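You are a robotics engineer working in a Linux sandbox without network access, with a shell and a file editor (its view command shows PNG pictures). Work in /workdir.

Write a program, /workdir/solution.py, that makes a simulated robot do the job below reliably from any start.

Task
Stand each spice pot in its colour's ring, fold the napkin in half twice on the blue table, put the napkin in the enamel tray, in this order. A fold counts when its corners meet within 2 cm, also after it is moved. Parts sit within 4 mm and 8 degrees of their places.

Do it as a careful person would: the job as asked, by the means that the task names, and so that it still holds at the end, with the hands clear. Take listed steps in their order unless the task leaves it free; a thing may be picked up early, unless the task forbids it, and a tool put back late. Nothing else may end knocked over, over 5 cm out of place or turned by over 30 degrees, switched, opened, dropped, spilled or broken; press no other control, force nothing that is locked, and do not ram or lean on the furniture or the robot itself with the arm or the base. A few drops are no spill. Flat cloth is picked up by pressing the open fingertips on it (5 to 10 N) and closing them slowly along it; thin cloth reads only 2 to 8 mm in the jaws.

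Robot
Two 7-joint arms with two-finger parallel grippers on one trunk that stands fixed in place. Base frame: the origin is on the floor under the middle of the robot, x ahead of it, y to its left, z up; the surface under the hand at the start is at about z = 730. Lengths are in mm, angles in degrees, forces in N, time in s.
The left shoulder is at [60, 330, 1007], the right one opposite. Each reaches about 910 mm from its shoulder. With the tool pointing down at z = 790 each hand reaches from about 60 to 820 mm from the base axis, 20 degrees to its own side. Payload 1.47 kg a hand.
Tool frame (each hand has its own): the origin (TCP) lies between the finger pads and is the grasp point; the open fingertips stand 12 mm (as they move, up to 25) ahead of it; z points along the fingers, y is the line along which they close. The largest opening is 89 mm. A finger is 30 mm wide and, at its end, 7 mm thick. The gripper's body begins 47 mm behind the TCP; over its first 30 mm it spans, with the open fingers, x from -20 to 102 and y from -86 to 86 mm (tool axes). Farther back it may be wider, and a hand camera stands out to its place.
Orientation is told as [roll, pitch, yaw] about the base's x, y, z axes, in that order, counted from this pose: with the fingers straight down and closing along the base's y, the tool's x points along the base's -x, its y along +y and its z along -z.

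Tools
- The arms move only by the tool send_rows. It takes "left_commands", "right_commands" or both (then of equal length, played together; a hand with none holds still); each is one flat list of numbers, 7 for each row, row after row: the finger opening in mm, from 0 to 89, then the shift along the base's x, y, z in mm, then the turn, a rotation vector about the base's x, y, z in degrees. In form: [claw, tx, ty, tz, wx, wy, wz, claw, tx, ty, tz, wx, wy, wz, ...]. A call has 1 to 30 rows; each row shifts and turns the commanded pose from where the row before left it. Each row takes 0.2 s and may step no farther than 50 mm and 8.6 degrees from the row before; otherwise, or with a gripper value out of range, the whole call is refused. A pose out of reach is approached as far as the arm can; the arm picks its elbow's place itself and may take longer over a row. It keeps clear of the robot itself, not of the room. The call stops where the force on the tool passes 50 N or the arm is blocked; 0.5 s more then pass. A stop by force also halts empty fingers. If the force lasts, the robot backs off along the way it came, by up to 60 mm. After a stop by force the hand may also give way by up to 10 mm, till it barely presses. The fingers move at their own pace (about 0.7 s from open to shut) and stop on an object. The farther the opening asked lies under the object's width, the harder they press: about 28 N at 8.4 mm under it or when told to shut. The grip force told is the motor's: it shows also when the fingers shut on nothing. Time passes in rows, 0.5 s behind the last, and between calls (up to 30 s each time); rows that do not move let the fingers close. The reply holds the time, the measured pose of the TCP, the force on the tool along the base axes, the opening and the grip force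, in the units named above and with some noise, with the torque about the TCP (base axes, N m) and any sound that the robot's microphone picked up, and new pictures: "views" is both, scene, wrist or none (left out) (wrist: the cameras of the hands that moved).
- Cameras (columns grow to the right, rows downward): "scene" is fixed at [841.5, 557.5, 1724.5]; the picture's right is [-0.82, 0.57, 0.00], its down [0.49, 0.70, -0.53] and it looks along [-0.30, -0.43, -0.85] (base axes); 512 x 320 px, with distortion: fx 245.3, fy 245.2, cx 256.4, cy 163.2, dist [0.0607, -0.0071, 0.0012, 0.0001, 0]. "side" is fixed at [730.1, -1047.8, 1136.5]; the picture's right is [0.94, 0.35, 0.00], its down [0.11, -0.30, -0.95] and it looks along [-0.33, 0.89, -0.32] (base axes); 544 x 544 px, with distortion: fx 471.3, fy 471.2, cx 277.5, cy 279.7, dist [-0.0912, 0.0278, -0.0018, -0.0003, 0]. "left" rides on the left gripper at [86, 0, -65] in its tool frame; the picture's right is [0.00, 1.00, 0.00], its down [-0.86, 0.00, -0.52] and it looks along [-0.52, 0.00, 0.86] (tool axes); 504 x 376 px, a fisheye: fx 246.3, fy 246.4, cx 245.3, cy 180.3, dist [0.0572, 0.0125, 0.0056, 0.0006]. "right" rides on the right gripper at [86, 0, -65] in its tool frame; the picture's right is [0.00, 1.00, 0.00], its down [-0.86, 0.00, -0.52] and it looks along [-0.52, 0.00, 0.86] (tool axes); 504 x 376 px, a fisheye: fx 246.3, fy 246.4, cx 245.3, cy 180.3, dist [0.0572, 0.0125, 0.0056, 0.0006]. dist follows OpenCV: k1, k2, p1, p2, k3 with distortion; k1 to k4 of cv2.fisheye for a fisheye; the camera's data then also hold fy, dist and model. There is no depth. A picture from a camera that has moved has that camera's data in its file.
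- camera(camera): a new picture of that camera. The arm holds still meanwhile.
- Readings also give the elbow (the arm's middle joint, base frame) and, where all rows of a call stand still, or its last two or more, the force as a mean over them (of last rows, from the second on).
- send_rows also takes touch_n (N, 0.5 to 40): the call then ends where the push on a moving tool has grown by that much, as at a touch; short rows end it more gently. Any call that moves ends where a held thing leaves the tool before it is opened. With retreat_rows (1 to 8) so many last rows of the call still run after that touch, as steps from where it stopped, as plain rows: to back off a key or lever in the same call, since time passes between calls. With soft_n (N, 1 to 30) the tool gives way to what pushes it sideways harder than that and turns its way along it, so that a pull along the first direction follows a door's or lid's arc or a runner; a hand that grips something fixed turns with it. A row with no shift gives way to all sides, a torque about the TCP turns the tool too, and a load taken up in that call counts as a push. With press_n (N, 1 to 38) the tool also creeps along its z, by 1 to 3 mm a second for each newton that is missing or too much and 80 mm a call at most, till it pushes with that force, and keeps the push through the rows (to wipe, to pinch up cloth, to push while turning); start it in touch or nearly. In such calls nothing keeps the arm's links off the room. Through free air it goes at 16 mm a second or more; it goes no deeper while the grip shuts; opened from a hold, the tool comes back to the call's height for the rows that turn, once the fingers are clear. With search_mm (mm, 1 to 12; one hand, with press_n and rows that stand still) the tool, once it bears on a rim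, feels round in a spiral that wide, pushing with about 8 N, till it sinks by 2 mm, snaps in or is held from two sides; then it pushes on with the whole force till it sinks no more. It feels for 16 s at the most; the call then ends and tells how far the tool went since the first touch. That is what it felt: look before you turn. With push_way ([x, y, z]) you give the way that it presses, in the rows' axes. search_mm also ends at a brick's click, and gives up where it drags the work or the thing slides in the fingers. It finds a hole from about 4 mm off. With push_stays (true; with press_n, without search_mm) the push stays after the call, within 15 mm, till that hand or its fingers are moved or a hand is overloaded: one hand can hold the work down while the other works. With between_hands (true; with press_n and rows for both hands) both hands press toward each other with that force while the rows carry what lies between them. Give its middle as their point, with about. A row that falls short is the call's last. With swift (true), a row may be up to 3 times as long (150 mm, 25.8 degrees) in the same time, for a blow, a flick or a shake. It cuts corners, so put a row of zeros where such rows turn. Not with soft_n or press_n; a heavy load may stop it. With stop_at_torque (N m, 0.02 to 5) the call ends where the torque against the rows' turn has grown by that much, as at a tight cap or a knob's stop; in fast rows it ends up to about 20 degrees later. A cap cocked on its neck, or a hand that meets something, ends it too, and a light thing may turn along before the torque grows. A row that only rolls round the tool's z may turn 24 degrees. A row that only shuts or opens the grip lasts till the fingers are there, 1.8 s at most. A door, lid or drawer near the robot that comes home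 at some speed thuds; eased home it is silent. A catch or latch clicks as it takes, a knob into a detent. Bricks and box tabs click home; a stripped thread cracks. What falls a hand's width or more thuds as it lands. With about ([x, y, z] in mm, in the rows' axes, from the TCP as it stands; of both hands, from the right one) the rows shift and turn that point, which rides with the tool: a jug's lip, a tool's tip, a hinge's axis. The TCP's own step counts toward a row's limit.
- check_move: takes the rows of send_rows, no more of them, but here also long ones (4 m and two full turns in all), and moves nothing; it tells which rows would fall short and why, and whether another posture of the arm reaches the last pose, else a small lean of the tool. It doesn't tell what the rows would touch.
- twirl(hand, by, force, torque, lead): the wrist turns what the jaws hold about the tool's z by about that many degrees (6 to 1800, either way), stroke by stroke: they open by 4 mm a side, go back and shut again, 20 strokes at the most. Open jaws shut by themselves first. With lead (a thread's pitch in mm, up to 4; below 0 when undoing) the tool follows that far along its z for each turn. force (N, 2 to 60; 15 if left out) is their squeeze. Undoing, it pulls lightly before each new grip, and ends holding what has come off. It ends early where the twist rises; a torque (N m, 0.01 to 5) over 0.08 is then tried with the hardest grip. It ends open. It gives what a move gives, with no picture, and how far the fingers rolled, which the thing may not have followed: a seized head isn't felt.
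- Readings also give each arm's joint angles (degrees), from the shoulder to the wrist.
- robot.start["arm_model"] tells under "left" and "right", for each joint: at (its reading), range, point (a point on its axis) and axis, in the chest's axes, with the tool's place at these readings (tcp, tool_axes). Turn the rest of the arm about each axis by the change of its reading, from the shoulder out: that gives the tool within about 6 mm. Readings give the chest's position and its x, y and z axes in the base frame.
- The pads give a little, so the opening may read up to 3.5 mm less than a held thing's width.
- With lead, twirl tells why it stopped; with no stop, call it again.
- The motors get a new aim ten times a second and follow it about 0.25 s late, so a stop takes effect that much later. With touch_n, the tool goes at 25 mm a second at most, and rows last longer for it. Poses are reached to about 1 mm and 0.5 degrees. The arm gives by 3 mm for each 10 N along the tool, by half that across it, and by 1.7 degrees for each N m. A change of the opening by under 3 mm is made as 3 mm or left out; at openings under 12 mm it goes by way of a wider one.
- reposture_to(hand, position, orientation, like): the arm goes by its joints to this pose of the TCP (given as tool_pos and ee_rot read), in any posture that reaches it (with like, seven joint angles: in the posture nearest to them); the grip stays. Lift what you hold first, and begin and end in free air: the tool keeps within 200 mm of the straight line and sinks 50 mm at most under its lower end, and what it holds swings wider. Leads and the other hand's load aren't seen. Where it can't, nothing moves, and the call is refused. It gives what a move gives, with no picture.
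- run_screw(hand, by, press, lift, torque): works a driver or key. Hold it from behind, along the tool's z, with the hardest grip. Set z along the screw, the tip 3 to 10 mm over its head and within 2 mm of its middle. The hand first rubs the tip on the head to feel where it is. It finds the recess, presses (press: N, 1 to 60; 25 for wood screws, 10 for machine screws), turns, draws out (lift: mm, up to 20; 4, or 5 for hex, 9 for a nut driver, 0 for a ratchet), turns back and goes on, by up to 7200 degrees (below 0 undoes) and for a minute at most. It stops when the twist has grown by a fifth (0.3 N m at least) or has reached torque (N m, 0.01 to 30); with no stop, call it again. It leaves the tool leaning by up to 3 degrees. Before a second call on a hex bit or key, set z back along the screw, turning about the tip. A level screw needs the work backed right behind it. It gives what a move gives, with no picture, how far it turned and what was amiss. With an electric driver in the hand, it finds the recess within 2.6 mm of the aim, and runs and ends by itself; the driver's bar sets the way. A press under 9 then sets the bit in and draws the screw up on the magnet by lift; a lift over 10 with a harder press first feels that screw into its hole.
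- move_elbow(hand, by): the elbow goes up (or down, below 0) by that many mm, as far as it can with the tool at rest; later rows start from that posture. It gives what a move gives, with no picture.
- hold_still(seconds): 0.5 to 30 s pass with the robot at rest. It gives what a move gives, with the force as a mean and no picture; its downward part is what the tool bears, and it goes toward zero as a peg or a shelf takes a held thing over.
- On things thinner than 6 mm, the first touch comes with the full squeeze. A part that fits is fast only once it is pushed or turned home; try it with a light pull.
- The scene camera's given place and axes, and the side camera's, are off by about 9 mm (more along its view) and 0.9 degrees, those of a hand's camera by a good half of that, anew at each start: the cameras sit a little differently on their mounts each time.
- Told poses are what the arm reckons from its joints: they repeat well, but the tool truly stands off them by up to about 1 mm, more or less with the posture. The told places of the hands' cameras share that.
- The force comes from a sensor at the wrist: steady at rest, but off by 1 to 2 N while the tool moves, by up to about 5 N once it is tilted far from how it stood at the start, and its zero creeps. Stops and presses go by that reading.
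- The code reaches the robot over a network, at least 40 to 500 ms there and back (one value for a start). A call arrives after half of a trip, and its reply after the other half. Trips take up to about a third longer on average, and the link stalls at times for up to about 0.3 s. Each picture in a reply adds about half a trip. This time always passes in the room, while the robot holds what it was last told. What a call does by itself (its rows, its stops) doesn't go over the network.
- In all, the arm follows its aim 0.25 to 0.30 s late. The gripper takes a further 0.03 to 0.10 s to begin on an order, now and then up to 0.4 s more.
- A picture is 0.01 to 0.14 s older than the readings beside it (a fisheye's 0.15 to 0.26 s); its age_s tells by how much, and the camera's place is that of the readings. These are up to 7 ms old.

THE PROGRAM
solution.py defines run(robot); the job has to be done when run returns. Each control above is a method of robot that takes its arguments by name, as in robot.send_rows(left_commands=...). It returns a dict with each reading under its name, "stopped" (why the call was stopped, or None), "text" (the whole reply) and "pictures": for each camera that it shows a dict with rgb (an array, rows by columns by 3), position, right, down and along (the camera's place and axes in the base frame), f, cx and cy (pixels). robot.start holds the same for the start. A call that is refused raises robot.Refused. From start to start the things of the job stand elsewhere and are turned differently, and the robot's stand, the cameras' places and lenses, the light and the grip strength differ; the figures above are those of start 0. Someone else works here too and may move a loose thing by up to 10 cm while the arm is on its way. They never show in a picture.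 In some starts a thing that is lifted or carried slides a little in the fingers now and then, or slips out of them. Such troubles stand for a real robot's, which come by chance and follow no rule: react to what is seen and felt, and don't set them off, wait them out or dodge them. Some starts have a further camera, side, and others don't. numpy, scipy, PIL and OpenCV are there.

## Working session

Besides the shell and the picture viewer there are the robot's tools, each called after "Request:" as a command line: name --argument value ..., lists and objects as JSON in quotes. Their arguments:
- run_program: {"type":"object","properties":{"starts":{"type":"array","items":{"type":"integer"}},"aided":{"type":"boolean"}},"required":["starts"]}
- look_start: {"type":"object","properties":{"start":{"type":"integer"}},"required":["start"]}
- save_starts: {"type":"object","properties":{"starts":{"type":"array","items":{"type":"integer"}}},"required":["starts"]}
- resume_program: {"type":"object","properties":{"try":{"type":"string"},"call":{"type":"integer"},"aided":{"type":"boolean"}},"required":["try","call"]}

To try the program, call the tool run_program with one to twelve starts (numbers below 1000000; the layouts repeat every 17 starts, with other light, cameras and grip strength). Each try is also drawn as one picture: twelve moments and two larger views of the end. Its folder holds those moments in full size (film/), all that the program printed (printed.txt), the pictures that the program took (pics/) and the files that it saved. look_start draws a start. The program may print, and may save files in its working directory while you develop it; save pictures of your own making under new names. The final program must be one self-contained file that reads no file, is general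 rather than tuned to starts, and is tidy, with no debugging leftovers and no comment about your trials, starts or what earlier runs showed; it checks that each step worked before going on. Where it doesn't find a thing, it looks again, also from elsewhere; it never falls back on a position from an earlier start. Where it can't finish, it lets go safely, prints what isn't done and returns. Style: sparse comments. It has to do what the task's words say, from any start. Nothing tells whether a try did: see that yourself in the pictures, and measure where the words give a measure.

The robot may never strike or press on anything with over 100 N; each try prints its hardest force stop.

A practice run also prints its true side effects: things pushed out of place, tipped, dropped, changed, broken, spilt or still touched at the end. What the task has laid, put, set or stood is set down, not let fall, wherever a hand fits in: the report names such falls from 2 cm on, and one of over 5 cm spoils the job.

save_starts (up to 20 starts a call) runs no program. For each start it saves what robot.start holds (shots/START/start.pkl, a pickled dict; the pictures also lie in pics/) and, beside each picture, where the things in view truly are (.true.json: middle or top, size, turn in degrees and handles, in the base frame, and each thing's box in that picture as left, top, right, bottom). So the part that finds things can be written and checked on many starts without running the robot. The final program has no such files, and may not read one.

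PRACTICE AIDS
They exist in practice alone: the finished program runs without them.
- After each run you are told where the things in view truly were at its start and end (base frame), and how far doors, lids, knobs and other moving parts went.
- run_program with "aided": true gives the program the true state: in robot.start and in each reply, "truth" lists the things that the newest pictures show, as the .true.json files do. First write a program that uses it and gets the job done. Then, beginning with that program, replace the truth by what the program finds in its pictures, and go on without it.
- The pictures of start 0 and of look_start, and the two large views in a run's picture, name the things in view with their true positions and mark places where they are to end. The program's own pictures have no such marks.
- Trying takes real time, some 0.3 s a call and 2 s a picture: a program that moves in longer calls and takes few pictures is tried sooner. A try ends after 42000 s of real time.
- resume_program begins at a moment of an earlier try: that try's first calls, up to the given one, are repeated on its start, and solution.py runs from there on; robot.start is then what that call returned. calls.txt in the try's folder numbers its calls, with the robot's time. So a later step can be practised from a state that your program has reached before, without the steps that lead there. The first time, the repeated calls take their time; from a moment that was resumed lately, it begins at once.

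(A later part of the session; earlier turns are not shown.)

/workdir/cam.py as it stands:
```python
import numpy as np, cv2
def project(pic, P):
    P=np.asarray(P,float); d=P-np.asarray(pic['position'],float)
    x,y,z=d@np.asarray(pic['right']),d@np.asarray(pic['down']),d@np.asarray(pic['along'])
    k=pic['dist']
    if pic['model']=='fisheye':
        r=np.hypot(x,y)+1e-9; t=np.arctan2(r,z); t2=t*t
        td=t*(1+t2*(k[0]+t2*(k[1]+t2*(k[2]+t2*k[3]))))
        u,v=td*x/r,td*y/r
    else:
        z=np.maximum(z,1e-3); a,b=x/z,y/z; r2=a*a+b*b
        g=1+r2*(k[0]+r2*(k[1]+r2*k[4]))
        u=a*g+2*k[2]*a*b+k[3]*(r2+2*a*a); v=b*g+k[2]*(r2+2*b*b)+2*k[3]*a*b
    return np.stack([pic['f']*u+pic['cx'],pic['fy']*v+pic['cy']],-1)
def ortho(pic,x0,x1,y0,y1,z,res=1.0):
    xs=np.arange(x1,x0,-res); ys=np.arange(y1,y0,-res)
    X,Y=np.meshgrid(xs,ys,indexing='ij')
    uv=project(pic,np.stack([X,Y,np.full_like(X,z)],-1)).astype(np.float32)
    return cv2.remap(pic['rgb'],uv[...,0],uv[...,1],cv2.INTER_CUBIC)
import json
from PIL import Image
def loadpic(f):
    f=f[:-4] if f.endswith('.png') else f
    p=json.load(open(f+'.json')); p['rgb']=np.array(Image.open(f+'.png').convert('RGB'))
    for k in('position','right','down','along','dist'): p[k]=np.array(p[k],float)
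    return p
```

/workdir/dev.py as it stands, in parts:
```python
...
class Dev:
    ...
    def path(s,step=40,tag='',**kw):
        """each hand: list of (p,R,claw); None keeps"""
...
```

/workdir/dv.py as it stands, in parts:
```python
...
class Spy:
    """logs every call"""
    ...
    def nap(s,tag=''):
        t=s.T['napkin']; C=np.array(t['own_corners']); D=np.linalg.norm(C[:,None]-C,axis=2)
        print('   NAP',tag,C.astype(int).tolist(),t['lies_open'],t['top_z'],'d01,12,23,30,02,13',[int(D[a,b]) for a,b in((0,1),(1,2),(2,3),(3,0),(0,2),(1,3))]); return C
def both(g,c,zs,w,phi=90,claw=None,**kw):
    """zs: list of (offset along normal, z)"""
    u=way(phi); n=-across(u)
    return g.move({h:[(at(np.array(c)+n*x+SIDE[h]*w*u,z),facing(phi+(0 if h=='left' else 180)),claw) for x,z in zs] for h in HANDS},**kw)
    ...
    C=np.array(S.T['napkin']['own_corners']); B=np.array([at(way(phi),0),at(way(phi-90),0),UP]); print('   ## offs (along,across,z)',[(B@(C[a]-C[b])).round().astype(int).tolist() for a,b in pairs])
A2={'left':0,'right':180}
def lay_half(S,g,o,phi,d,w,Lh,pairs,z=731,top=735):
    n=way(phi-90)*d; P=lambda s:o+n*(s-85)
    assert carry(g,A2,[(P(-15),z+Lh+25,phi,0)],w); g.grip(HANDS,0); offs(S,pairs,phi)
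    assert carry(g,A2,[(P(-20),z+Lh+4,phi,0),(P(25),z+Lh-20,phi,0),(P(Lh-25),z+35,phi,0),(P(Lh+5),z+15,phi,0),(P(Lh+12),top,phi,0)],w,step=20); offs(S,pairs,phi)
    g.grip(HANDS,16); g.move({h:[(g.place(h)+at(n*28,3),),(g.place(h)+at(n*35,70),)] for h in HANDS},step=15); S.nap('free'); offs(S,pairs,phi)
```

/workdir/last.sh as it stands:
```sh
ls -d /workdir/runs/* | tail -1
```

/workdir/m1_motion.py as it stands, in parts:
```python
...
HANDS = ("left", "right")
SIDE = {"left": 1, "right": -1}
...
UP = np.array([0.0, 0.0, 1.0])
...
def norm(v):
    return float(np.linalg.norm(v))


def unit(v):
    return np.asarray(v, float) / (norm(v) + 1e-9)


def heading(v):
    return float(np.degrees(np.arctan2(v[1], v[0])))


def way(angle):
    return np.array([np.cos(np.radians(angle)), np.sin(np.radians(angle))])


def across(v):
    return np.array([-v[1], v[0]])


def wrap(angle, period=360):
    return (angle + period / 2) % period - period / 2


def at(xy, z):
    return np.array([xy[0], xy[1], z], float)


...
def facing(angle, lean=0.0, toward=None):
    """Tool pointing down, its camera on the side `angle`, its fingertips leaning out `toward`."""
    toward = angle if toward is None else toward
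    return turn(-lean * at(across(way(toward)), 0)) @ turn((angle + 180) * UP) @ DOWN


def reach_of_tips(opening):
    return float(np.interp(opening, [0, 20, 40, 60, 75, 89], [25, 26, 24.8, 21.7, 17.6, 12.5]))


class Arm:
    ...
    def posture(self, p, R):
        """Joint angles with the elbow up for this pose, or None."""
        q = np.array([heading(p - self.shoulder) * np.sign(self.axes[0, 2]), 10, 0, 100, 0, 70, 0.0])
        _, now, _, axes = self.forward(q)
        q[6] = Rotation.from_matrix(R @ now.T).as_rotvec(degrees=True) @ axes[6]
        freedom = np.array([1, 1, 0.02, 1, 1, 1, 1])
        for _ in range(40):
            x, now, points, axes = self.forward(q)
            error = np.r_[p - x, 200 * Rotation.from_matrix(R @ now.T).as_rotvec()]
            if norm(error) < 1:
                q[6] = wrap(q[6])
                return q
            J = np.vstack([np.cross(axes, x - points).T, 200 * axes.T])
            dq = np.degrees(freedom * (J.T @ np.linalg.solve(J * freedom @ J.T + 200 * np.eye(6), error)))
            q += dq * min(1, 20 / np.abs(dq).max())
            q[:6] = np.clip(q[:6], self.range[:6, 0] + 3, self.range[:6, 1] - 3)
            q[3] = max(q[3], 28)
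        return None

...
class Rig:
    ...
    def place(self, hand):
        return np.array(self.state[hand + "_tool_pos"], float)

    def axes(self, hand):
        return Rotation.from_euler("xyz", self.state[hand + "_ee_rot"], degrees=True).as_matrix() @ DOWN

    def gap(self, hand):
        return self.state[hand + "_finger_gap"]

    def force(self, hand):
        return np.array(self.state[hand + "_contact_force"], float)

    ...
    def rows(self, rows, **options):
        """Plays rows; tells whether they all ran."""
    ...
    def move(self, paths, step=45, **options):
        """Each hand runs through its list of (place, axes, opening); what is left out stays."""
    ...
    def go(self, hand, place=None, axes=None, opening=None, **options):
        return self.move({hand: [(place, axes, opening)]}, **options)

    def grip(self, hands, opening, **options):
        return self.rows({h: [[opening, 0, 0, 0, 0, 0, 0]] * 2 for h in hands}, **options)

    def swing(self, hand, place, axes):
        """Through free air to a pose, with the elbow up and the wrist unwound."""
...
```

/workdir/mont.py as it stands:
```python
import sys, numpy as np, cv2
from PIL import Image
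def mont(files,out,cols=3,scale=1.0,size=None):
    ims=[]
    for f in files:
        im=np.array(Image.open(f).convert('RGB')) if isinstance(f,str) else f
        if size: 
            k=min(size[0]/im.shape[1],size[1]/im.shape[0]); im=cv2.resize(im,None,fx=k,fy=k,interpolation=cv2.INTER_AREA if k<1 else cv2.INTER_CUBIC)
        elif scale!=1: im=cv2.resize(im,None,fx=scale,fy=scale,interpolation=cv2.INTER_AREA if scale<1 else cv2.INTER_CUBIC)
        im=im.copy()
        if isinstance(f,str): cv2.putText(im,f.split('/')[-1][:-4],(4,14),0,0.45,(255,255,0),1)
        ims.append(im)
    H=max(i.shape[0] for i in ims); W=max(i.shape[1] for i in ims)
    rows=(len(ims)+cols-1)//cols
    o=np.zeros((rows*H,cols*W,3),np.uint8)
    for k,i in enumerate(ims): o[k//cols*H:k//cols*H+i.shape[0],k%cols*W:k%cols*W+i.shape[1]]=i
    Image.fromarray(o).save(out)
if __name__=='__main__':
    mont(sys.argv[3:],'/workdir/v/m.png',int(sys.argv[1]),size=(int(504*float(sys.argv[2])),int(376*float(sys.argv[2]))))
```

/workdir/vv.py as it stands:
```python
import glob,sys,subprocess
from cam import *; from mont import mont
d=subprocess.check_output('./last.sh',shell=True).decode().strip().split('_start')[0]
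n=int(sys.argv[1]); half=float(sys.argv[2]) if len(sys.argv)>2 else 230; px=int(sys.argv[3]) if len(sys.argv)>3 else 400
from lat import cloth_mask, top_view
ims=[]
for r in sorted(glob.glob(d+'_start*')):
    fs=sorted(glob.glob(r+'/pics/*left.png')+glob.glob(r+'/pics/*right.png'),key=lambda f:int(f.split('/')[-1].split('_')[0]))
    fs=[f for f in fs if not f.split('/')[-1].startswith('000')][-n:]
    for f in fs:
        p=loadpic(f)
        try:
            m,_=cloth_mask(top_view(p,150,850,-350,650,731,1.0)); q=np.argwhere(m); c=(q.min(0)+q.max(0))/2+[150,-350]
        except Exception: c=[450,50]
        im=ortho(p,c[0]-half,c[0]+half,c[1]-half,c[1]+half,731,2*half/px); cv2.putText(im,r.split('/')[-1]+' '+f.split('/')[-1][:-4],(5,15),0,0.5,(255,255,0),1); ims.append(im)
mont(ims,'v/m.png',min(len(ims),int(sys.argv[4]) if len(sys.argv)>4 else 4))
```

View /workdir/v/m.png

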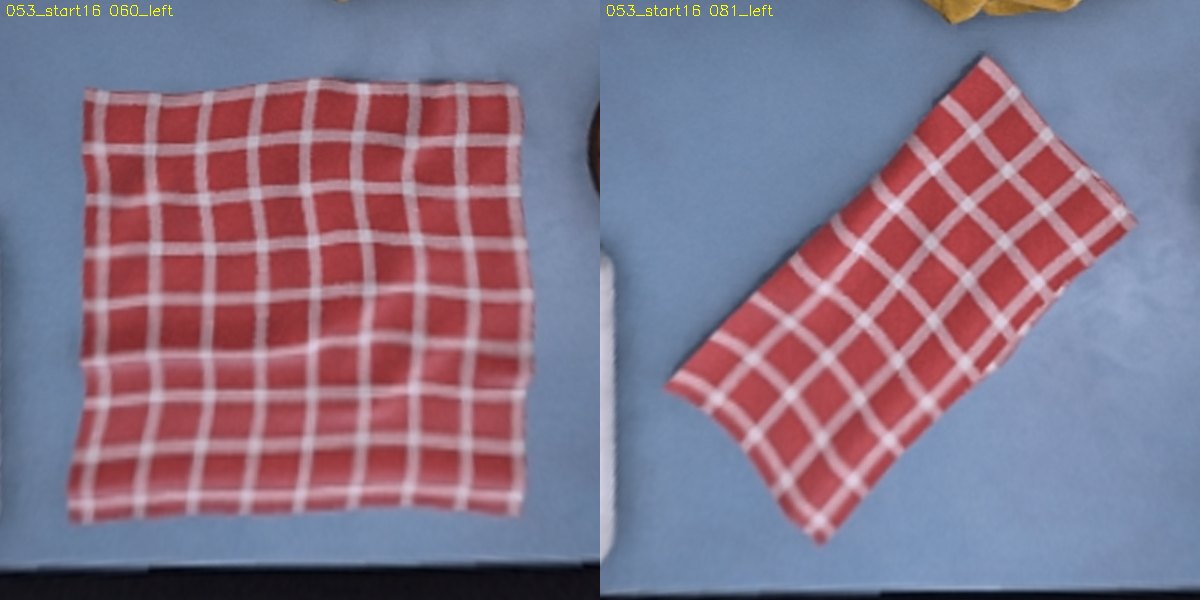

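```bash
cd /workdir; cp dv.py dv_old.py
python3 - <<'E'
s=open('m1_motion.py').read()
s=s.replace('''                q[6] = wrap(q[6])
                return q''','''                q[6] = wrap(q[6] - 25) + 25
                return q''')
open('m1_motion.py','w').write(s)
o=open('dv_old.py').read()
head=o[:o.index('def both(')]
body='''
A2={'left':0,'right':180}
LAY=[(673,318),(484,248),(524,129),(632,366),(493,372),(681,411),(566,313),(682,400),(590,306),(666,388),(452,312),(529,266),(659,418),(521,295),(693,186),(638,304),(527,278)]
def variant(vs):
    import os
    k=int(open('/workdir/q.txt').read()); open('/workdir/q.txt','w').write(str(k+1)); v=vs[k%len(vs)]; print('   ## variant',v); return v
def half(g): return norm(g.place('left')-g.place('right'))/2
def stretch(g,n=25,f=1.5):
    u=unit(g.place('left')-g.place('right'))*4
    g.rows({h:[[0,*(SIDE[h]*u),0,0,0]]*n for h in HANDS},touch_n=f); print('   span',round(2*half(g))); return half(g)-2
def look(g,h,c,a=0,z=1040):
    g.swing(h,at(np.array(c)+way(a)*150,z),facing(a)); r=g.robot.camera(camera=h); return r['pictures'][h]
def table(S):
    t=S.T['blue table']['top']; return t[0]-430,t[1]
def tray(S):
    t=S.T['linen tray']; return np.array(t['top'][:2]),t['yaw']
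def layout(S): return int(np.argmin([norm(tray(S)[0]-p) for p in LAY]))
def place2(g,G,z=860):
    for h,(p,a,_) in G.items():
        if not g.swing(h,at(p,z),facing(a)): print('   ## swing failed',h)
def away(g,h='right'): g.swing(h,[380,SIDE[h]*420,1000],facing(SIDE[h]*90))
def tpose(c,a,z): return at(np.array(c)-116.5*way(a),z),facing(a+90)
def take_tray(g,c,a):
    assert g.swing('left',*tpose(c,a,880))
    assert g.move({'left':[(*tpose(c,a,800),24),tpose(c,a,768)]},step=30)
    g.grip(['left'],0)
def drop_tray(g):
    g.grip(['left'],24); g.go('left',g.place('left')+[0,0,80])
def held(g,hs=HANDS):
    for h in hs: assert 0.6<g.gap(h)<16,(h,g.gap(h))
def unpinch(g,U,c=36,force=5,rate=6.,lift=60,z=731):
    g.move({h:[(at(g.place(h),z+25+1),)] for h in U})
    g.rows({h:[[0,0,0,0,0,0,0]]*3 for h in U},press_n=force)
    ks=list(np.arange(12,c+1,rate)); prev=[0]+ks
    g.rows({h:[[k,u[0]*(k-p)/2,u[1]*(k-p)/2,reach_of_tips(k)-reach_of_tips(p),0,0,0] for k,p in zip(ks,prev)]+[[ks[-1],0,0,0,0,0,0]] for h,u in U.items()},press_n=force)
    g.rows({h:[[ks[-1],0,0,d,0,0,0] for d in(10,lift/2,lift/2)] for h in U})
def shot(S,g,c=None,h='left',z=1060):
    if c is None: c=S.nap()[:,:2].mean(0)
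    o='right' if h=='left' else 'left'
    away(g,o); g.grip([h],88); return look(g,h,c,0,z) if c[0]<480 else look(g,h,c,180-50*SIDE[h],z)
def corner_grips(L,R,inn,side=12,deep=30):
    G={}
    for h,p,q,n in(('left',L,R,inn[0]),('right',R,L,inn[1])):
        e=across(n)*np.sign(across(n)@(q-p)); G[h]=(p+e*side+n*deep,heading(-e),-n)
    return G
def carry(g,A,path,w,**kw):
    """A: camera angle of each hand relative to the hand line; path: (xy,z of tips,phi,tilt)"""
    def pose(h,p,z,phi,t):
        R=facing(A[h]+phi,t,phi+90); return at(np.array(p,float)+SIDE[h]*w*way(phi),z)-R[:,2]*25,R
    return g.move({h:[pose(h,*s) for s in path] for h in HANDS},**kw)
def lay(S,g,A,O,w,Lh,d,flip,xn,yc,c=42):
    x0=xn+215-d*175; t=-15*(d<0); P=lambda s:np.array([x0+d*s,yc])
    assert carry(g,A,[(P(-20),731+Lh+25,90,t)],w); w=stretch(g,20,2); S.nap('hang')
    assert carry(g,A,[(P(-25),731+Lh+3,90,t),(P(30),731+Lh-25,90,t),(P(Lh-25),770,90,0),(P(Lh+22),760,90,0)],w,step=35)
    if flip:
        assert carry(g,A,[(P(Lh+30),742,90,0)],w); g.grip(HANDS,50); g.move({h:[(g.place(h)+[20*d,0,60],)] for h in HANDS})
    else:
        assert carry(g,A,[(P(Lh+15),734,90,0)],w,step=10); unpinch(g,O,c=c,force=8)
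    return S.nap('free')[:,:2]
def edge(S,g,i,j,flip,xn,yc,**kw):
    C=S.nap()[:,:2]; k=(2*i-j)%4; l=(2*j-i)%4
    n=across(unit(C[i]-C[j])); n=n*np.sign(n@(C[k]-C[i]))
    return cycle(S,g,C[i],C[j],[unit(unit(C[k]-C[i])+n),unit(unit(C[l]-C[j])+n)],flip,xn,yc,**kw)
def pinch(g,G,c=46,z=731,force=8,rate=6.,above=50,look=False,lean=0,drift=0,last=16):
    """G: hand -> (centre, camera angle, outward direction along the closing line); drift -1: inner finger stays"""
    P={}
    for h,(p,a,o) in G.items():
        R=facing(a,lean*norm(o),heading(-o)); P[h]=(at(p,z+c/2*abs(np.sin(np.radians(lean*norm(o)))))-R[:,2]*reach_of_tips(c),R)
    assert g.move({h:[(p+UP*d,R,c) for d in(above,3)] for h,(p,R) in P.items()})
    g.rows({h:[[c,0,0,0,0,0,0]]*3 for h in G},press_n=force)
    ks=np.linspace(c,last,int(round((c-last)/rate))+1)
    g.rows({h:[[k,*(o*drift*(j-k)/2),reach_of_tips(k)-reach_of_tips(j),0,0,0] for j,k in zip(ks,ks[1:])]+[[0,0,0,0,0,0,0]]*2 for h,(p,a,o) in G.items()},press_n=force,**({'views':'wrist'} if look else {}))
    print('   gaps',[(g.gap(h),g.state[h+'_gripper_force']) for h in G])
def cycle(S,g,L,R,inn,flip,xn,yc,c=46,deep=31,side=10,lat=0.35):
    phi=heading(L-R)%360; phi=phi-360*(phi>270); G=corner_grips(L,R,inn,side,deep)
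    d=1 if (inn[0]@way(phi-90)<0)!=flip else -1
    place2(g,G); pinch(g,G,c=c); held(g)
    A={h:90-90*SIDE[h] for h in G}; m=(g.place('left')+g.place('right'))[:2]/2; w=half(g)-5; Lh=294
    x0=xn+215-d*175; t=-15*(d<0)
    assert carry(g,A,[(m,780,phi,0),((m+[x0,yc])/2,930,(phi+90)/2,t)],w)
    return lay(S,g,A,{h:np.array([d,SIDE[h]*lat]) for h in G},w,Lh,d,flip,xn,yc,42)
def crease(g,L,R,c,side=12,force=8,**kw):
    e=unit(L-R); G={'left':(L-e*side,heading(e),e*0),'right':(R+e*side,heading(-e),e*0)}
    place2(g,G); pinch(g,G,c=c,force=force,**kw); held(g); return (L+R)/2,heading(e)
def offs(S,pairs,phi=90,tag=''):
    C=np.array(S.T['napkin']['own_corners']); B=np.array([at(way(phi),0),at(way(phi-90),0),UP]); print('   ## offs',tag,[(B@(C[a]-C[b])).round().astype(int).tolist() for a,b in pairs],'max',round(np.linalg.norm(C[:,None]-C,axis=2).max()))
def lay_half(S,g,o,phi,d,w,Lh,pairs,z=731,top=735):
    n=way(phi-90)*d; P=lambda s:o+n*(s-85)
    assert carry(g,A2,[(P(-15),z+Lh+25,phi,0)],w)
    assert carry(g,A2,[(P(-20),z+Lh+4,phi,0),(P(25),z+Lh-20,phi,0),(P(Lh-25),z+35,phi,0),(P(Lh+5),z+15,phi,0),(P(Lh+12),top,phi,0)],w,step=20); offs(S,pairs,phi,'laid')
    g.grip(HANDS,16); g.move({h:[(g.place(h)+at(n*28,3),),(g.place(h)+at(n*35,70),)] for h in HANDS},step=15); S.nap('free'); offs(S,pairs,phi,'free')
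'''
open('dv.py','w').write(head+body)
E
echo 0 > q.txt
cat > solution.py <<'E'
import sys; sys.path.insert(0,'/workdir')
from dv import *
def run(robot):
    S=Spy(robot); g=Rig(S); C=S.nap()[:,:2]; xn=210; yc=45; pairs=[(0,1),(3,2)]
    print(g.arm['left'].range)
    m,phi=crease(g,(C[0]+C[1])/2,(C[3]+C[2])/2,52); S.nap()
    w=half(g)-3; assert carry(g,A2,[(m,915,phi,0)],w,step=25); w=stretch(g,8); offs(S,pairs,phi,'hang')
    lay_half(S,g,np.array([xn+205,yc]),140,1,w,155,pairs); shot(S,g)
E
cat oo.sh
```

```text
n=$(./last.sh | sed 's/_start.*//'); for d in ${n}_start*; do echo "== ${d##*/}"; grep -E "${1:-NAP (hang|free)|span|gaps|>|REF|Error|##}" $d/log.txt | cut -c1-170; done
```

Request:
resume_program --try "052_start16" --call 60 --aided true

```text
start 16: the program ran to its end; ended at 174 s after 15 calls; force stops 0; side effects: none; picture: runs/054_start16/film.png
truly, at the start (base frame, mm): spice stand middle [515.0, -252.0, 743.0], turned -7.0 degrees; salt pot middle [471.0, -522.0, 758.0], turned 3.0 degrees; pepper pot middle [625.0, -544.0, 758.0], turned 117.0 degrees; chilli pot middle [393.0, -359.0, 758.0], turned -164.0 degrees; turmeric pot middle [545.0, -506.0, 758.0], turned -131.0 degrees; coriander pot middle [652.0, -609.0, 758.0], turned 18.0 degrees; cumin pot middle [405.0, -569.0, 758.0], turned -68.0 degrees; ginger pot middle [550.0, -565.0, 758.0], turned 7.0 degrees; cloves pot middle [822.0, -533.0, 758.0], turned 72.0 degrees; napkin middle [525.0, 279.0, 749.0], its own corners [[441.0, 368.0, 735.0], [423.0, 161.0, 735.0], [593.0, 166.0, 735.0], [615.0, 386.0, 735.0]], 39% lying open; blue table top [640.0, -55.0, 730.0], turned -90.0 degrees; linen tray top [527.0, 278.0, 734.0], turned -88.0 degrees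; enamel tray middle [527.0, 278.0, 742.0], turned -88.0 degrees; yellow t-shirt middle [730.0, -47.0, 763.0], its own corners (two of the hem, then the upper outer ends) [[677.0, -126.0, 732.0], [657.0, 49.0, 735.0], [725.0, 20.0, 731.0], [733.0, -69.0, 731.0]], the middle of its top edge [747.0, 17.0, 732.0], 18% lying open; folded teal t-shirt middle [778.0, -362.0, 761.0], turned -89.0 degrees
truly, at the end (base frame, mm): spice stand middle [515.0, -252.0, 743.0], turned -7.0 degrees; salt pot middle [471.0, -522.0, 758.0], turned 3.0 degrees; pepper pot middle [625.0, -544.0, 758.0], turned 117.0 degrees; chilli pot middle [393.0, -359.0, 758.0], turned -164.0 degrees; turmeric pot middle [545.0, -506.0, 758.0], turned -131.0 degrees; coriander pot middle [652.0, -609.0, 758.0], turned 18.0 degrees; cumin pot middle [405.0, -569.0, 758.0], turned -68.0 degrees; ginger pot middle [550.0, -565.0, 758.0], turned 7.0 degrees; cloves pot middle [822.0, -533.0, 758.0], turned 72.0 degrees; napkin middle [427.0, 53.0, 732.0], its own corners [[237.0, 103.0, 731.0], [252.0, 109.0, 731.0], [503.0, -113.0, 731.0], [498.0, -117.0, 732.0]], 52% lying open; blue table top [640.0, -55.0, 730.0], turned -90.0 degrees; linen tray top [350.0, 385.0, 734.0], turned 180.0 degrees; yellow t-shirt middle [730.0, -47.0, 763.0], its own corners (two of the hem, then the upper outer ends) [[677.0, -126.0, 732.0], [657.0, 49.0, 735.0], [725.0, 20.0, 731.0], [733.0, -69.0, 731.0]], the middle of its top edge [747.0, 17.0, 732.0], 18% lying open; inner sleeve middle [470.0, -765.0, 767.0], turned 0.0 degrees
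```

```bash
cd /workdir; ./oo.sh; grep -A8 '^\[\[' $(./last.sh)/log.txt | head -8;  python3 vv.py 2 230 500; tail -3 $(./last.sh)/calls.txt | cut -c1-100
```

```text
== 054_start16
   gaps [(2.0, 22.2), (2.4, 11.1)]
   span 315
   ## offs hang [[15, -4, -3], [0, -7, -1]] max 340
   ## offs laid [[8, -16, 0], [2, -7, 1]] max 343
   NAP free [[237, 103, 731], [252, 109, 731], [503, -113, 731], [498, -117, 732]] 0.52 744.0 d01,12,23,30,02,13 [16, 335, 6, 341, 342, 334]
   ## offs free [[8, -14, 0], [1, -6, 1]] max 343
[[-175.  175.]
 [-116.  118.]
 [-175.  175.]
 [  -3.  181.]
 [-175.  175.]
 [ -95.  178.]
 [-175.  175.]]
1 repo  2s t138  |l [446 203 860] y-89 F[0 0 0] gap88.1 g0 q[ 22  -3  -4 139   0  43 109]
73 170.3 s send_rows
74 173.4 s reposture_to
75 173.6 s camera
```

View /workdir/v/m.png

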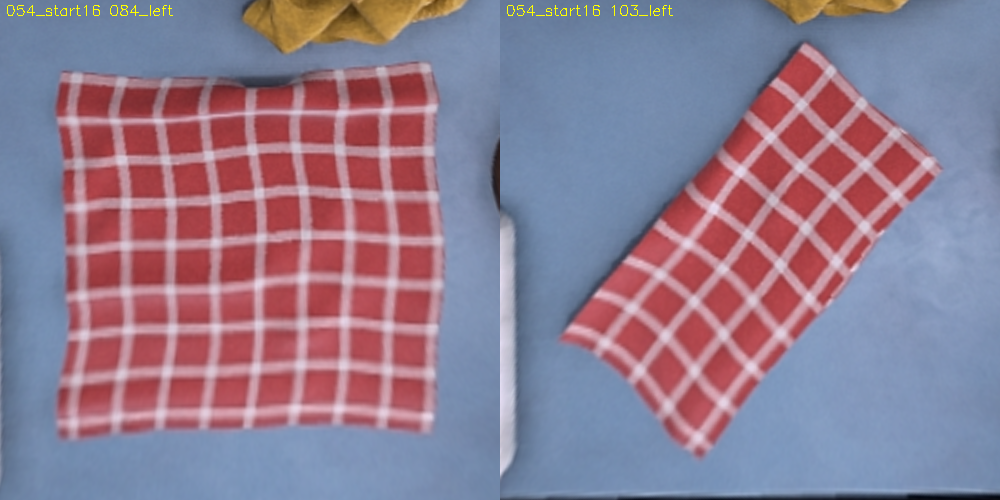

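```bash
cd /workdir; cat >> dv.py <<'E'
def scoop(g,L,R,n,deep=42,out=14,side=10,force=8,look=True,**kw):
    """L,R: ends of the edge; n: inward"""
    e=unit(L-R); c=deep+out
    G={'left':(L-e*side+n*(deep-c/2),heading(e),-n),'right':(R+e*side+n*(deep-c/2),heading(-e),-n)}
    place2(g,G); pinch(g,G,c=c,force=force,drift=-1,look=look,**kw); held(g); return G
def snap(g): g.rows({h:[[g.claw[h],0,0,0,0,0,0]] for h in HANDS},views='wrist')
E
cat > wr.py <<'E'
import glob,sys,subprocess,cv2,numpy as np
from mont import mont
from PIL import Image
d=subprocess.check_output('./last.sh',shell=True).decode().strip()
n=int(sys.argv[1]); cols=int(sys.argv[2]) if len(sys.argv)>2 else 4
fs=sorted(glob.glob(d+'/pics/*left.png')+glob.glob(d+'/pics/*right.png'),key=lambda f:(int(f.split('/')[-1].split('_')[0]),f))[-n:]
ims=[]
for f in fs:
    im=np.array(Image.open(f).convert('RGB'))[60:340,105:385].copy(); cv2.putText(im,f.split('/')[-1][:-4],(5,15),0,0.5,(255,255,0),1); ims.append(im)
mont(ims,'v/w.png',cols)
E
cat > solution.py <<'E'
import sys; sys.path.insert(0,'/workdir')
from dv import *
def run(robot):
    S=Spy(robot); g=Rig(S); C=S.nap()[:,:2]; pairs=[(0,1),(3,2),(0,3),(1,2)]
    a,b=(C[2]+C[3])/2,(C[0]+C[1])/2; n=unit(b-a); e=way(50); L=norm(b-a)
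    G=scoop(g,a+e*166,a,n); S.nap('scooped'); offs(S,pairs,50,'scooped')
    m=(g.place('left')+g.place('right'))[:2]/2; w=half(g); phi=50; mid=a+e*83+n*L/2; r=L/2-34
    path=[(mid-n*r*np.cos(t),733+0.7*r*np.sin(t),phi,0) for t in np.radians([20,50,90,130,155])]+[(mid+n*(r-8),750,phi,0)]
    assert carry(g,A2,path,w,step=25); snap(g); offs(S,pairs,50,'over')
    assert carry(g,A2,[(mid+n*(r-6),738,phi,0)],w,step=10)
    g.rows({h:[[k,*(n*8),0,0,0,0] for k in(16,32,48)] for h in HANDS},views='wrist'); offs(S,pairs,50,'opened')
    g.move({h:[(g.place(h)+at(n*55,0),)] for h in HANDS},step=12,views='wrist'); offs(S,pairs,50,'swept')
    g.move({h:[(g.place(h)+[0,0,70],)] for h in HANDS}); shot(S,g); offs(S,pairs,50,'end')
E
```

```text
(no output)
```

Request:
resume_program --try "054_start16" --call 75 --aided true

```text
start 16: the program ran to its end; ended at 207 s after 15 calls; force stops 0; side effects: none; picture: runs/055_start16/film.png
truly, at the start (base frame, mm): spice stand middle [515.0, -252.0, 743.0], turned -7.0 degrees; salt pot middle [471.0, -522.0, 758.0], turned 3.0 degrees; pepper pot middle [625.0, -544.0, 758.0], turned 117.0 degrees; chilli pot middle [393.0, -359.0, 758.0], turned -164.0 degrees; turmeric pot middle [545.0, -506.0, 758.0], turned -131.0 degrees; coriander pot middle [652.0, -609.0, 758.0], turned 18.0 degrees; cumin pot middle [405.0, -569.0, 758.0], turned -68.0 degrees; ginger pot middle [550.0, -565.0, 758.0], turned 7.0 degrees; cloves pot middle [822.0, -533.0, 758.0], turned 72.0 degrees; napkin middle [525.0, 279.0, 749.0], its own corners [[441.0, 368.0, 735.0], [423.0, 161.0, 735.0], [593.0, 166.0, 735.0], [615.0, 386.0, 735.0]], 39% lying open; blue table top [640.0, -55.0, 730.0], turned -90.0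 degrees; linen tray top [527.0, 278.0, 734.0], turned -88.0 degrees; enamel tray middle [527.0, 278.0, 742.0], turned -88.0 degrees; yellow t-shirt middle [730.0, -47.0, 763.0], its own corners (two of the hem, then the upper outer ends) [[677.0, -126.0, 732.0], [657.0, 49.0, 735.0], [725.0, 20.0, 731.0], [733.0, -69.0, 731.0]], the middle of its top edge [747.0, 17.0, 732.0], 18% lying open; folded teal t-shirt middle [778.0, -362.0, 761.0], turned -89.0 degrees
truly, at the end (base frame, mm): spice stand middle [515.0, -252.0, 743.0], turned -7.0 degrees; salt pot middle [471.0, -522.0, 758.0], turned 3.0 degrees; pepper pot middle [625.0, -544.0, 758.0], turned 117.0 degrees; chilli pot middle [393.0, -359.0, 758.0], turned -164.0 degrees; turmeric pot middle [545.0, -506.0, 758.0], turned -131.0 degrees; coriander pot middle [652.0, -609.0, 758.0], turned 18.0 degrees; cumin pot middle [405.0, -569.0, 758.0], turned -68.0 degrees; ginger pot middle [550.0, -565.0, 758.0], turned 7.0 degrees; cloves pot middle [822.0, -533.0, 758.0], turned 72.0 degrees; napkin middle [363.0, 110.0, 733.0], its own corners [[250.0, 86.0, 732.0], [264.0, 91.0, 731.0], [253.0, 101.0, 740.0], [244.0, 103.0, 737.0]], 29% lying open; blue table top [640.0, -55.0, 730.0], turned -90.0 degrees; linen tray top [346.0, 397.0, 734.0], turned 177.0 degrees; inner sleeve middle [470.0, -765.0, 767.0], turned 0.0 degrees; enamel tray middle [346.0, 397.0, 742.0], turned 177.0 degrees
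```

```bash
cd /workdir; ./oo.sh 'NAP sc|gaps|>|REF|Error|##|repo'; python3 wr.py 9 5
```

```text
== 055_start16
1 repo  1s t175  |l [591  14 860] y-130 F[0 0 0] gap88.1 g0 q[31 35  0 87  0 59 80]
2 repo  2s t178  |r [497 -98 860] y50 F[0 0 0] gap16.4 g0 q[ 27  12   1 120   0  47 158]
   gaps [(2.8, 8.5), (4.1, 10.3)]
   NAP scooped [[244, 96, 731], [258, 102, 731], [482, -89, 732], [478, -93, 735]] 0.47 758.0 d01,12,23,30,02,13 [15, 294, 6, 300, 301, 294]
   ## offs scooped [[-14, -7, 0], [-6, 0, 3], [-6, -301, -4], [2, -294, -1]] max 301
   ## offs over [[-14, -7, 3], [-6, 0, 4], [-6, -35, -16], [1, -28, -15]] max 39
   ## offs opened [[-13, -8, 1], [-8, -1, -5], [-10, 2, -17], [-6, 9, -23]] max 29
   ## offs swept [[-13, -8, 1], [-4, -8, -3], [-9, 16, -5], [-1, 15, -9]] max 24
12 repo  3s t204  |r [ 380 -420 1000] y90 F[-1  0  0] gap47.6 g0 q[-16 -28   0 138   0  70  74]
14 repo  2s t207  |l [ 402   95 1060] y-180 F[0 0 0] gap88.1 g0 q[ 36 -12  -1 115   0  78  35]
   ## offs end [[-13, -8, 1], [-4, -8, -3], [-9, 16, -5], [-1, 15, -9]] max 24
```

View /workdir/v/w.png

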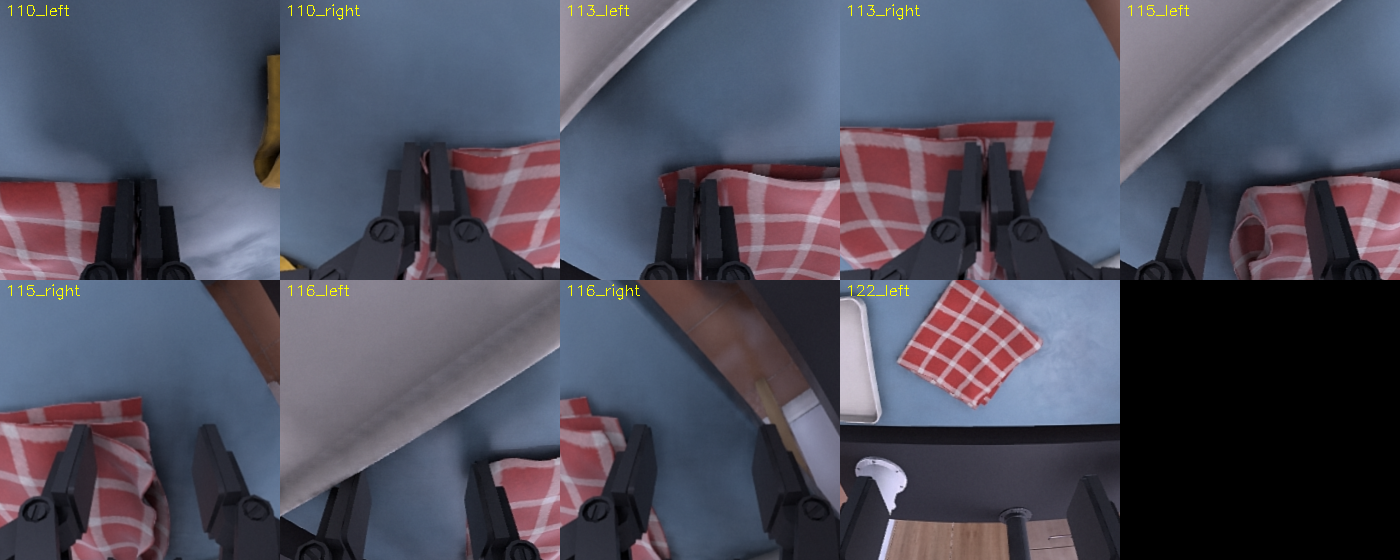

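```bash
cd /workdir; python3 vv.py 1 160 500; cp v/m.png v/m0.png
python3 - <<'E'
s=open('dv.py').read()
s=s.replace("for j,k in zip(ks,ks[1:])]+[[0,0,0,0,0,0,0]]*2 for h","for j,k in zip(ks,ks[1:])]+[[0,*(o*drift*last/4),0,0,0,0]]*2+[[0,0,0,0,0,0,0]] for h")
open('dv.py','w').write(s)
E
cat > solution.py <<'E'
import sys; sys.path.insert(0,'/workdir')
from dv import *
def run(robot):
    S=Spy(robot); g=Rig(S); C=S.nap()[:,:2]; pairs=[(0,1),(3,2),(0,3),(1,2)]
    a=C.mean(0); e=way(50); n=way(-40); c,ya=tray(S); offs(S,pairs,50,'start')
    G=scoop(g,a+e*164,a,n,deep=44,out=16); S.nap('scooped'); offs(S,pairs,50,'scooped')
    m=(g.place('left')+g.place('right'))[:2]/2; w=half(g)
    assert carry(g,A2,[(m+n*10,770,50,0),(m+n*60,860,50,0),(m+n*70,900,50,0)],w,step=25); snap(g); offs(S,pairs,50,'hang')
    P=lambda s:c+[85-s,-10]
    assert carry(g,A2,[(P(0)+[-30,-100],900,90,0),(P(10),890,90,-10),(P(10),858,90,-10),(P(40),838,90,-5),(P(105),770,90,0),(P(128),750,90,0),(P(132),741,90,0)],w,step=20); offs(S,pairs,90,'laid')
    g.rows({h:[[k,-8,0,0,0,0,0] for k in(16,32,48)] for h in HANDS},views='wrist'); offs(S,pairs,90,'opened')
    g.move({h:[(g.place(h)+[0,0,70],)] for h in HANDS}); shot(S,g); offs(S,pairs,90,'end')
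E
```

```text
(no output)
```

Request:
resume_program --try "055_start16" --call 90 --aided true

```text
start 16: the program crashed; ended at 227 s after 8 calls; force stops 0; side effects: napkin is still touched; picture: runs/056_start16/film.png
truly, at the start (base frame, mm): spice stand middle [515.0, -252.0, 743.0], turned -7.0 degrees; salt pot middle [471.0, -522.0, 758.0], turned 3.0 degrees; pepper pot middle [625.0, -544.0, 758.0], turned 117.0 degrees; chilli pot middle [393.0, -359.0, 758.0], turned -164.0 degrees; turmeric pot middle [545.0, -506.0, 758.0], turned -131.0 degrees; coriander pot middle [652.0, -609.0, 758.0], turned 18.0 degrees; cumin pot middle [405.0, -569.0, 758.0], turned -68.0 degrees; ginger pot middle [550.0, -565.0, 758.0], turned 7.0 degrees; cloves pot middle [822.0, -533.0, 758.0], turned 72.0 degrees; napkin middle [525.0, 279.0, 749.0], its own corners [[441.0, 368.0, 735.0], [423.0, 161.0, 735.0], [593.0, 166.0, 735.0], [615.0, 386.0, 735.0]], 39% lying open; blue table top [640.0, -55.0, 730.0], turned -90.0 degrees; linen tray top [527.0, 278.0, 734.0], turned -88.0 degrees; enamel tray middle [527.0, 278.0, 742.0], turned -88.0 degrees; yellow t-shirt middle [730.0, -47.0, 763.0], its own corners (two of the hem, then the upper outer ends) [[677.0, -126.0, 732.0], [657.0, 49.0, 735.0], [725.0, 20.0, 731.0], [733.0, -69.0, 731.0]], the middle of its top edge [747.0, 17.0, 732.0], 18% lying open; folded teal t-shirt middle [778.0, -362.0, 761.0], turned -89.0 degrees
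truly, at the end (base frame, mm): spice stand middle [515.0, -252.0, 743.0], turned -7.0 degrees; salt pot middle [471.0, -522.0, 758.0], turned 3.0 degrees; pepper pot middle [625.0, -544.0, 758.0], turned 117.0 degrees; chilli pot middle [393.0, -359.0, 758.0], turned -164.0 degrees; turmeric pot middle [545.0, -506.0, 758.0], turned -131.0 degrees; coriander pot middle [652.0, -609.0, 758.0], turned 18.0 degrees; cumin pot middle [405.0, -569.0, 758.0], turned -68.0 degrees; ginger pot middle [550.0, -565.0, 758.0], turned 7.0 degrees; cloves pot middle [822.0, -533.0, 758.0], turned 72.0 degrees; napkin middle [411.0, 331.0, 806.0], its own corners [[442.0, 185.0, 731.0], [438.0, 189.0, 731.0], [413.0, 314.0, 919.0], [414.0, 302.0, 910.0]], 26% lying open; blue table top [640.0, -55.0, 730.0], turned -90.0 degrees; linen tray top [346.0, 397.0, 734.0], turned 177.0 degrees; enamel tray middle [346.0, 397.0, 742.0], turned 177.0 degrees
Traceback (most recent call last):
  File "solution.py", line 10, in run
    assert carry(g,A2,[(P(0)+[-30,-100],900,90,0),(P(10),890,90,-10),(P(10),858,90,-10),(P(40),838,90,-5),(P(105),770,90,0),(P(128),750,90,0),(P(132),741,90,0)],w,step=20); offs(S,pairs,90,'laid')
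           ~~~~~^^^^^^^^^^^^^^^^^^^^^^^^^^^^^^^^^^^^^^^^^^^^^^^^^^^^^^^^^^^^^^^^^^^^^^^^^^^^^^^^^^^^^^^^^^^^^^^^^^^^^^^^^^^^^^^^^^^^^^^^^^^^^^^^^^^^^^^^^^^^^^^^^^^^^^^^^^^
AssertionError
```

```bash
cd /workdir; ./oo.sh 'NAP sc|gaps|>|REF|Error|##|repo'; python3 wr.py 7 4; python3 vv.py 1 160 500; python3 -c "
import cv2,numpy as np
a,b,w=[cv2.imread('v/'+f) for f in('m0.png','m.png','w.png')]
t=np.zeros((500,1120,3),np.uint8); t[:,:500]=a; t[:,500:1000]=b
cv2.imwrite('v/x.png',np.vstack([w,t]))"
```

```text
== 056_start16
   ## offs start [[-13, -8, 1], [-4, -8, -3], [-9, 16, -5], [-1, 15, -9]] max 24
1 repo  1s t209  |l [362 204 860] y-130 F[0 0 0] gap88.1 g0 q[ 22 -18   1 154   1  44  72]
2 repo  3s t213  |r [270  94 860] y50 F[0 0 0] gap47.6 g0 q[127  21 -66 124  25  50 175]
   gaps [(3.2, 11.1), (3.2, 8.9)]
   NAP scooped [[279, 81, 731], [272, 91, 731], [293, 77, 756], [292, 76, 751]] 0.23 761.0 d01,12,23,30,02,13 [12, 35, 5, 24, 28, 32]
   ## offs scooped [[-3, 12, 0], [-1, 0, -5], [-5, -13, -20], [-3, -25, -25]] max 36
   ## offs hang [[-7, -1, 0], [-1, 0, -5], [-11, -95, -183], [-5, -95, -188]] max 211
     > right hand out of reach, approached as far as the arm can: row 18 (row 18: the arm is stretched; short by 15.0 mm and 1.0 degrees)
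```

View /workdir/v/x.png

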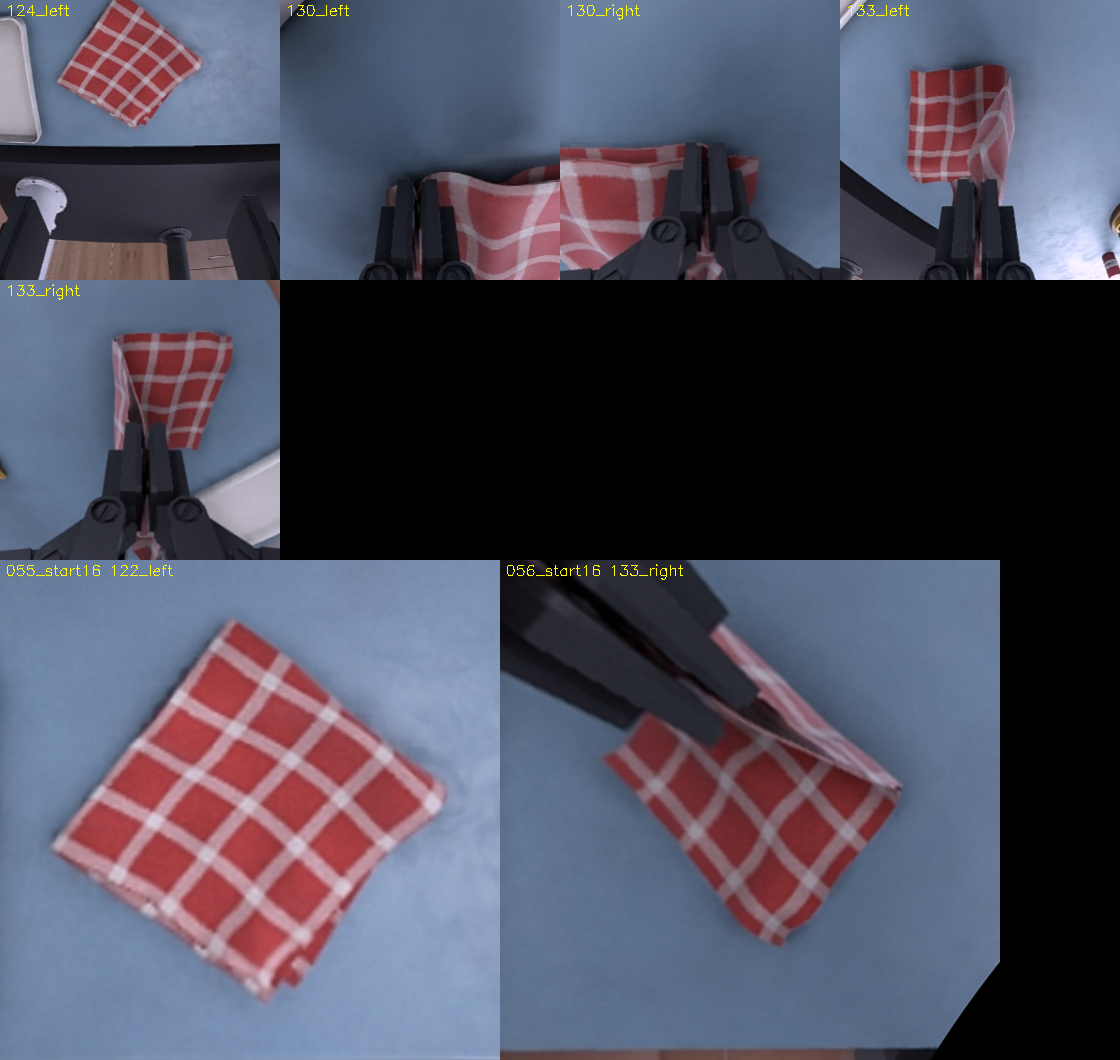

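```bash
cd /workdir; grep press_n runs/055_start16/log.txt runs/056_start16/log.txt | cut -c1-200
cat > solution.py <<'E'
import sys; sys.path.insert(0,'/workdir')
from dv import *
def run(robot):
    S=Spy(robot); g=Rig(S); C=S.nap()[:,:2]
    a=C.mean(0); e=way(50); n=way(-40); h='left'
    for tag,p,c,leans in(('table',a+e*150+n*230,60,(-1,0,1)),('four',a+e*154+n*14,60,(0,1,2,3,4,5,6)),('four30',a+e*154+n*8,30,(0,3,6,9))):
        g.swing(h,at(p,830),facing(50))
        for l in leans:
            R=facing(50,l,heading(n)); P=at(p,731+(c/2+7)*abs(np.sin(np.radians(l))))-R[:,2]*reach_of_tips(c)
            g.move({h:[(P+UP*15,R,c),(P+UP*3,)]}); g.rows({h:[[c,0,0,0,0,0,0]]*2}); t0=np.array(g.state[h+'_wrist_torque']); f0=g.force(h)
            g.rows({h:[[c,0,0,0,0,0,0]]*5},press_n=12); R=g.axes(h); t=np.array(g.state[h+'_wrist_torque'])-t0; f=g.force(h)-f0
            tip=g.place(h)+R[:,2]*reach_of_tips(c); y=R[:,1]*np.sign(R[:2,1]@n)
            print('##',tag,l,'lean',round(np.degrees(np.arcsin(y[2])),2),'outer z',round((tip-y*(c/2+3))[2],1),'inner z',round((tip+y*(c/2+3))[2],1),'F',f,'arm',round(1000*(t@at(e,0))/f[2],1),t0.tolist())
        g.go(h,g.place(h)+[0,0,60])
E
```

```text
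runs/055_start16/log.txt:4 send press_n=8 12s t181  |l [591  13 753] y-130 F[-2  1  8] gap56.8 g3 |r [497 -97 753] y50 F[-3 -1  9] gap57.3 g2
runs/055_start16/log.txt:5 send press_n=8 44s t188  |l [576  25 756] y-130 F[ 0 -1  8] gap2.8 g8 |r [484 -84 756] y50 F[ 1 -1  9] gap4.1 g10
runs/056_start16/log.txt:4 send press_n=8 5s t216  |l [363 204 753] y-130 F[-1  0  8] gap60.8 g2 |r [271  93 753] y50 F[-1 -1  7] gap60.8 g2
runs/056_start16/log.txt:5 send press_n=8 17s t219  |l [385 185 757] y-130 F[-2  1  8] gap3.2 g11 |r [293  77 758] y50 F[-1  2  7] gap3.2 g9
```

Request:
resume_program --try "055_start16" --call 90 --aided true

```text
start 16: the program ran to its end; ended at 273 s after 48 calls; force stops 0; side effects: none; picture: runs/057_start16/film.png
truly, at the start (base frame, mm): spice stand middle [515.0, -252.0, 743.0], turned -7.0 degrees; salt pot middle [471.0, -522.0, 758.0], turned 3.0 degrees; pepper pot middle [625.0, -544.0, 758.0], turned 117.0 degrees; chilli pot middle [393.0, -359.0, 758.0], turned -164.0 degrees; turmeric pot middle [545.0, -506.0, 758.0], turned -131.0 degrees; coriander pot middle [652.0, -609.0, 758.0], turned 18.0 degrees; cumin pot middle [405.0, -569.0, 758.0], turned -68.0 degrees; ginger pot middle [550.0, -565.0, 758.0], turned 7.0 degrees; cloves pot middle [822.0, -533.0, 758.0], turned 72.0 degrees; napkin middle [525.0, 279.0, 749.0], its own corners [[441.0, 368.0, 735.0], [423.0, 161.0, 735.0], [593.0, 166.0, 735.0], [615.0, 386.0, 735.0]], 39% lying open; blue table top [640.0, -55.0, 730.0], turned -90.0 degrees; linen tray top [527.0, 278.0, 734.0], turned -88.0 degrees; enamel tray middle [527.0, 278.0, 742.0], turned -88.0 degrees; yellow t-shirt middle [730.0, -47.0, 763.0], its own corners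 (two of the hem, then the upper outer ends) [[677.0, -126.0, 732.0], [657.0, 49.0, 735.0], [725.0, 20.0, 731.0], [733.0, -69.0, 731.0]], the middle of its top edge [747.0, 17.0, 732.0], 18% lying open; folded teal t-shirt middle [778.0, -362.0, 761.0], turned -89.0 degrees
truly, at the end (base frame, mm): spice stand middle [515.0, -252.0, 743.0], turned -7.0 degrees; salt pot middle [471.0, -522.0, 758.0], turned 3.0 degrees; pepper pot middle [625.0, -544.0, 758.0], turned 117.0 degrees; chilli pot middle [393.0, -359.0, 758.0], turned -164.0 degrees; turmeric pot middle [545.0, -506.0, 758.0], turned -131.0 degrees; coriander pot middle [652.0, -609.0, 758.0], turned 18.0 degrees; cumin pot middle [405.0, -569.0, 758.0], turned -68.0 degrees; ginger pot middle [550.0, -565.0, 758.0], turned 7.0 degrees; cloves pot middle [822.0, -533.0, 758.0], turned 72.0 degrees; napkin middle [364.0, 109.0, 733.0], its own corners [[250.0, 86.0, 732.0], [264.0, 92.0, 731.0], [253.0, 102.0, 740.0], [244.0, 104.0, 736.0]], 29% lying open; blue table top [640.0, -55.0, 730.0], turned -90.0 degrees; linen tray top [346.0, 397.0, 734.0], turned 177.0 degrees; enamel tray middle [346.0, 397.0, 742.0], turned 177.0 degrees; inner sleeve middle [470.0, -765.0, 767.0], turned 0.0 degrees
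```

```bash
cd /workdir; ./oo.sh '>|REF|Error|##'
```

```text
== 057_start16
## table -1 lean -0.2 outer z 728.0 inner z 727.8 F [-0.1  0.  10.9] arm 8.0 [-0.01, -0.05, 0.04]
## table 0 lean 0.0 outer z 728.9 inner z 728.9 F [-1.  -0.7 11.3] arm 5.6 [-0.01, -0.03, 0.02]
## table 1 lean 0.5 outer z 728.7 inner z 729.3 F [ 0.1  0.9 11.9] arm 43.9 [0.0, -0.03, 0.03]
## four 0 lean 0.1 outer z 730.7 inner z 730.9 F [-1.6  1.2 11.7] arm 7.1 [-0.01, 0.01, 0.04]
## four 1 lean 0.8 outer z 730.2 inner z 731.2 F [-2.9  0.7 11. ] arm 21.1 [-0.02, -0.02, 0.01]
## four 2 lean 2.0 outer z 729.2 inner z 731.5 F [-1.7  1.1  9.5] arm 14.5 [0.02, 0.02, 0.04]
## four 3 lean 3.1 outer z 727.8 inner z 731.4 F [-1.   0.9  8.6] arm 10.9 [-0.03, 0.0, 0.03]
## four 4 lean 4.4 outer z 726.2 inner z 731.3 F [-0.3  1.   9.1] arm -14.2 [0.03, 0.03, 0.04]
## four 5 lean 4.0 outer z 727.4 inner z 732.0 F [-4.5  2.5 11.9] arm 27.2 [0.01, 0.03, 0.03]
## four 6 lean 6.4 outer z 725.2 inner z 732.5 F [-0.7  1.3  3.7] arm 10.3 [0.01, 0.01, 0.04]
## four30 0 lean 0.3 outer z 731.2 inner z 731.4 F [-1.3  0.8 11.4] arm 7.8 [0.03, -0.03, 0.03]
## four30 3 lean 2.5 outer z 731.1 inner z 732.7 F [-1.6 -0.4  5.5] arm 36.9 [0.03, 0.07, 0.03]
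## four30 6 lean 6.1 outer z 731.3 inner z 735.2 F [-0.6 -0.2  3.6] arm 58.6 [0.03, 0.12, 0.03]
## four30 9 lean 9.0 outer z 728.0 inner z 733.6 F [-0.5  1.4  0.9] arm -49.7 [0.04, 0.13, 0.03]
```

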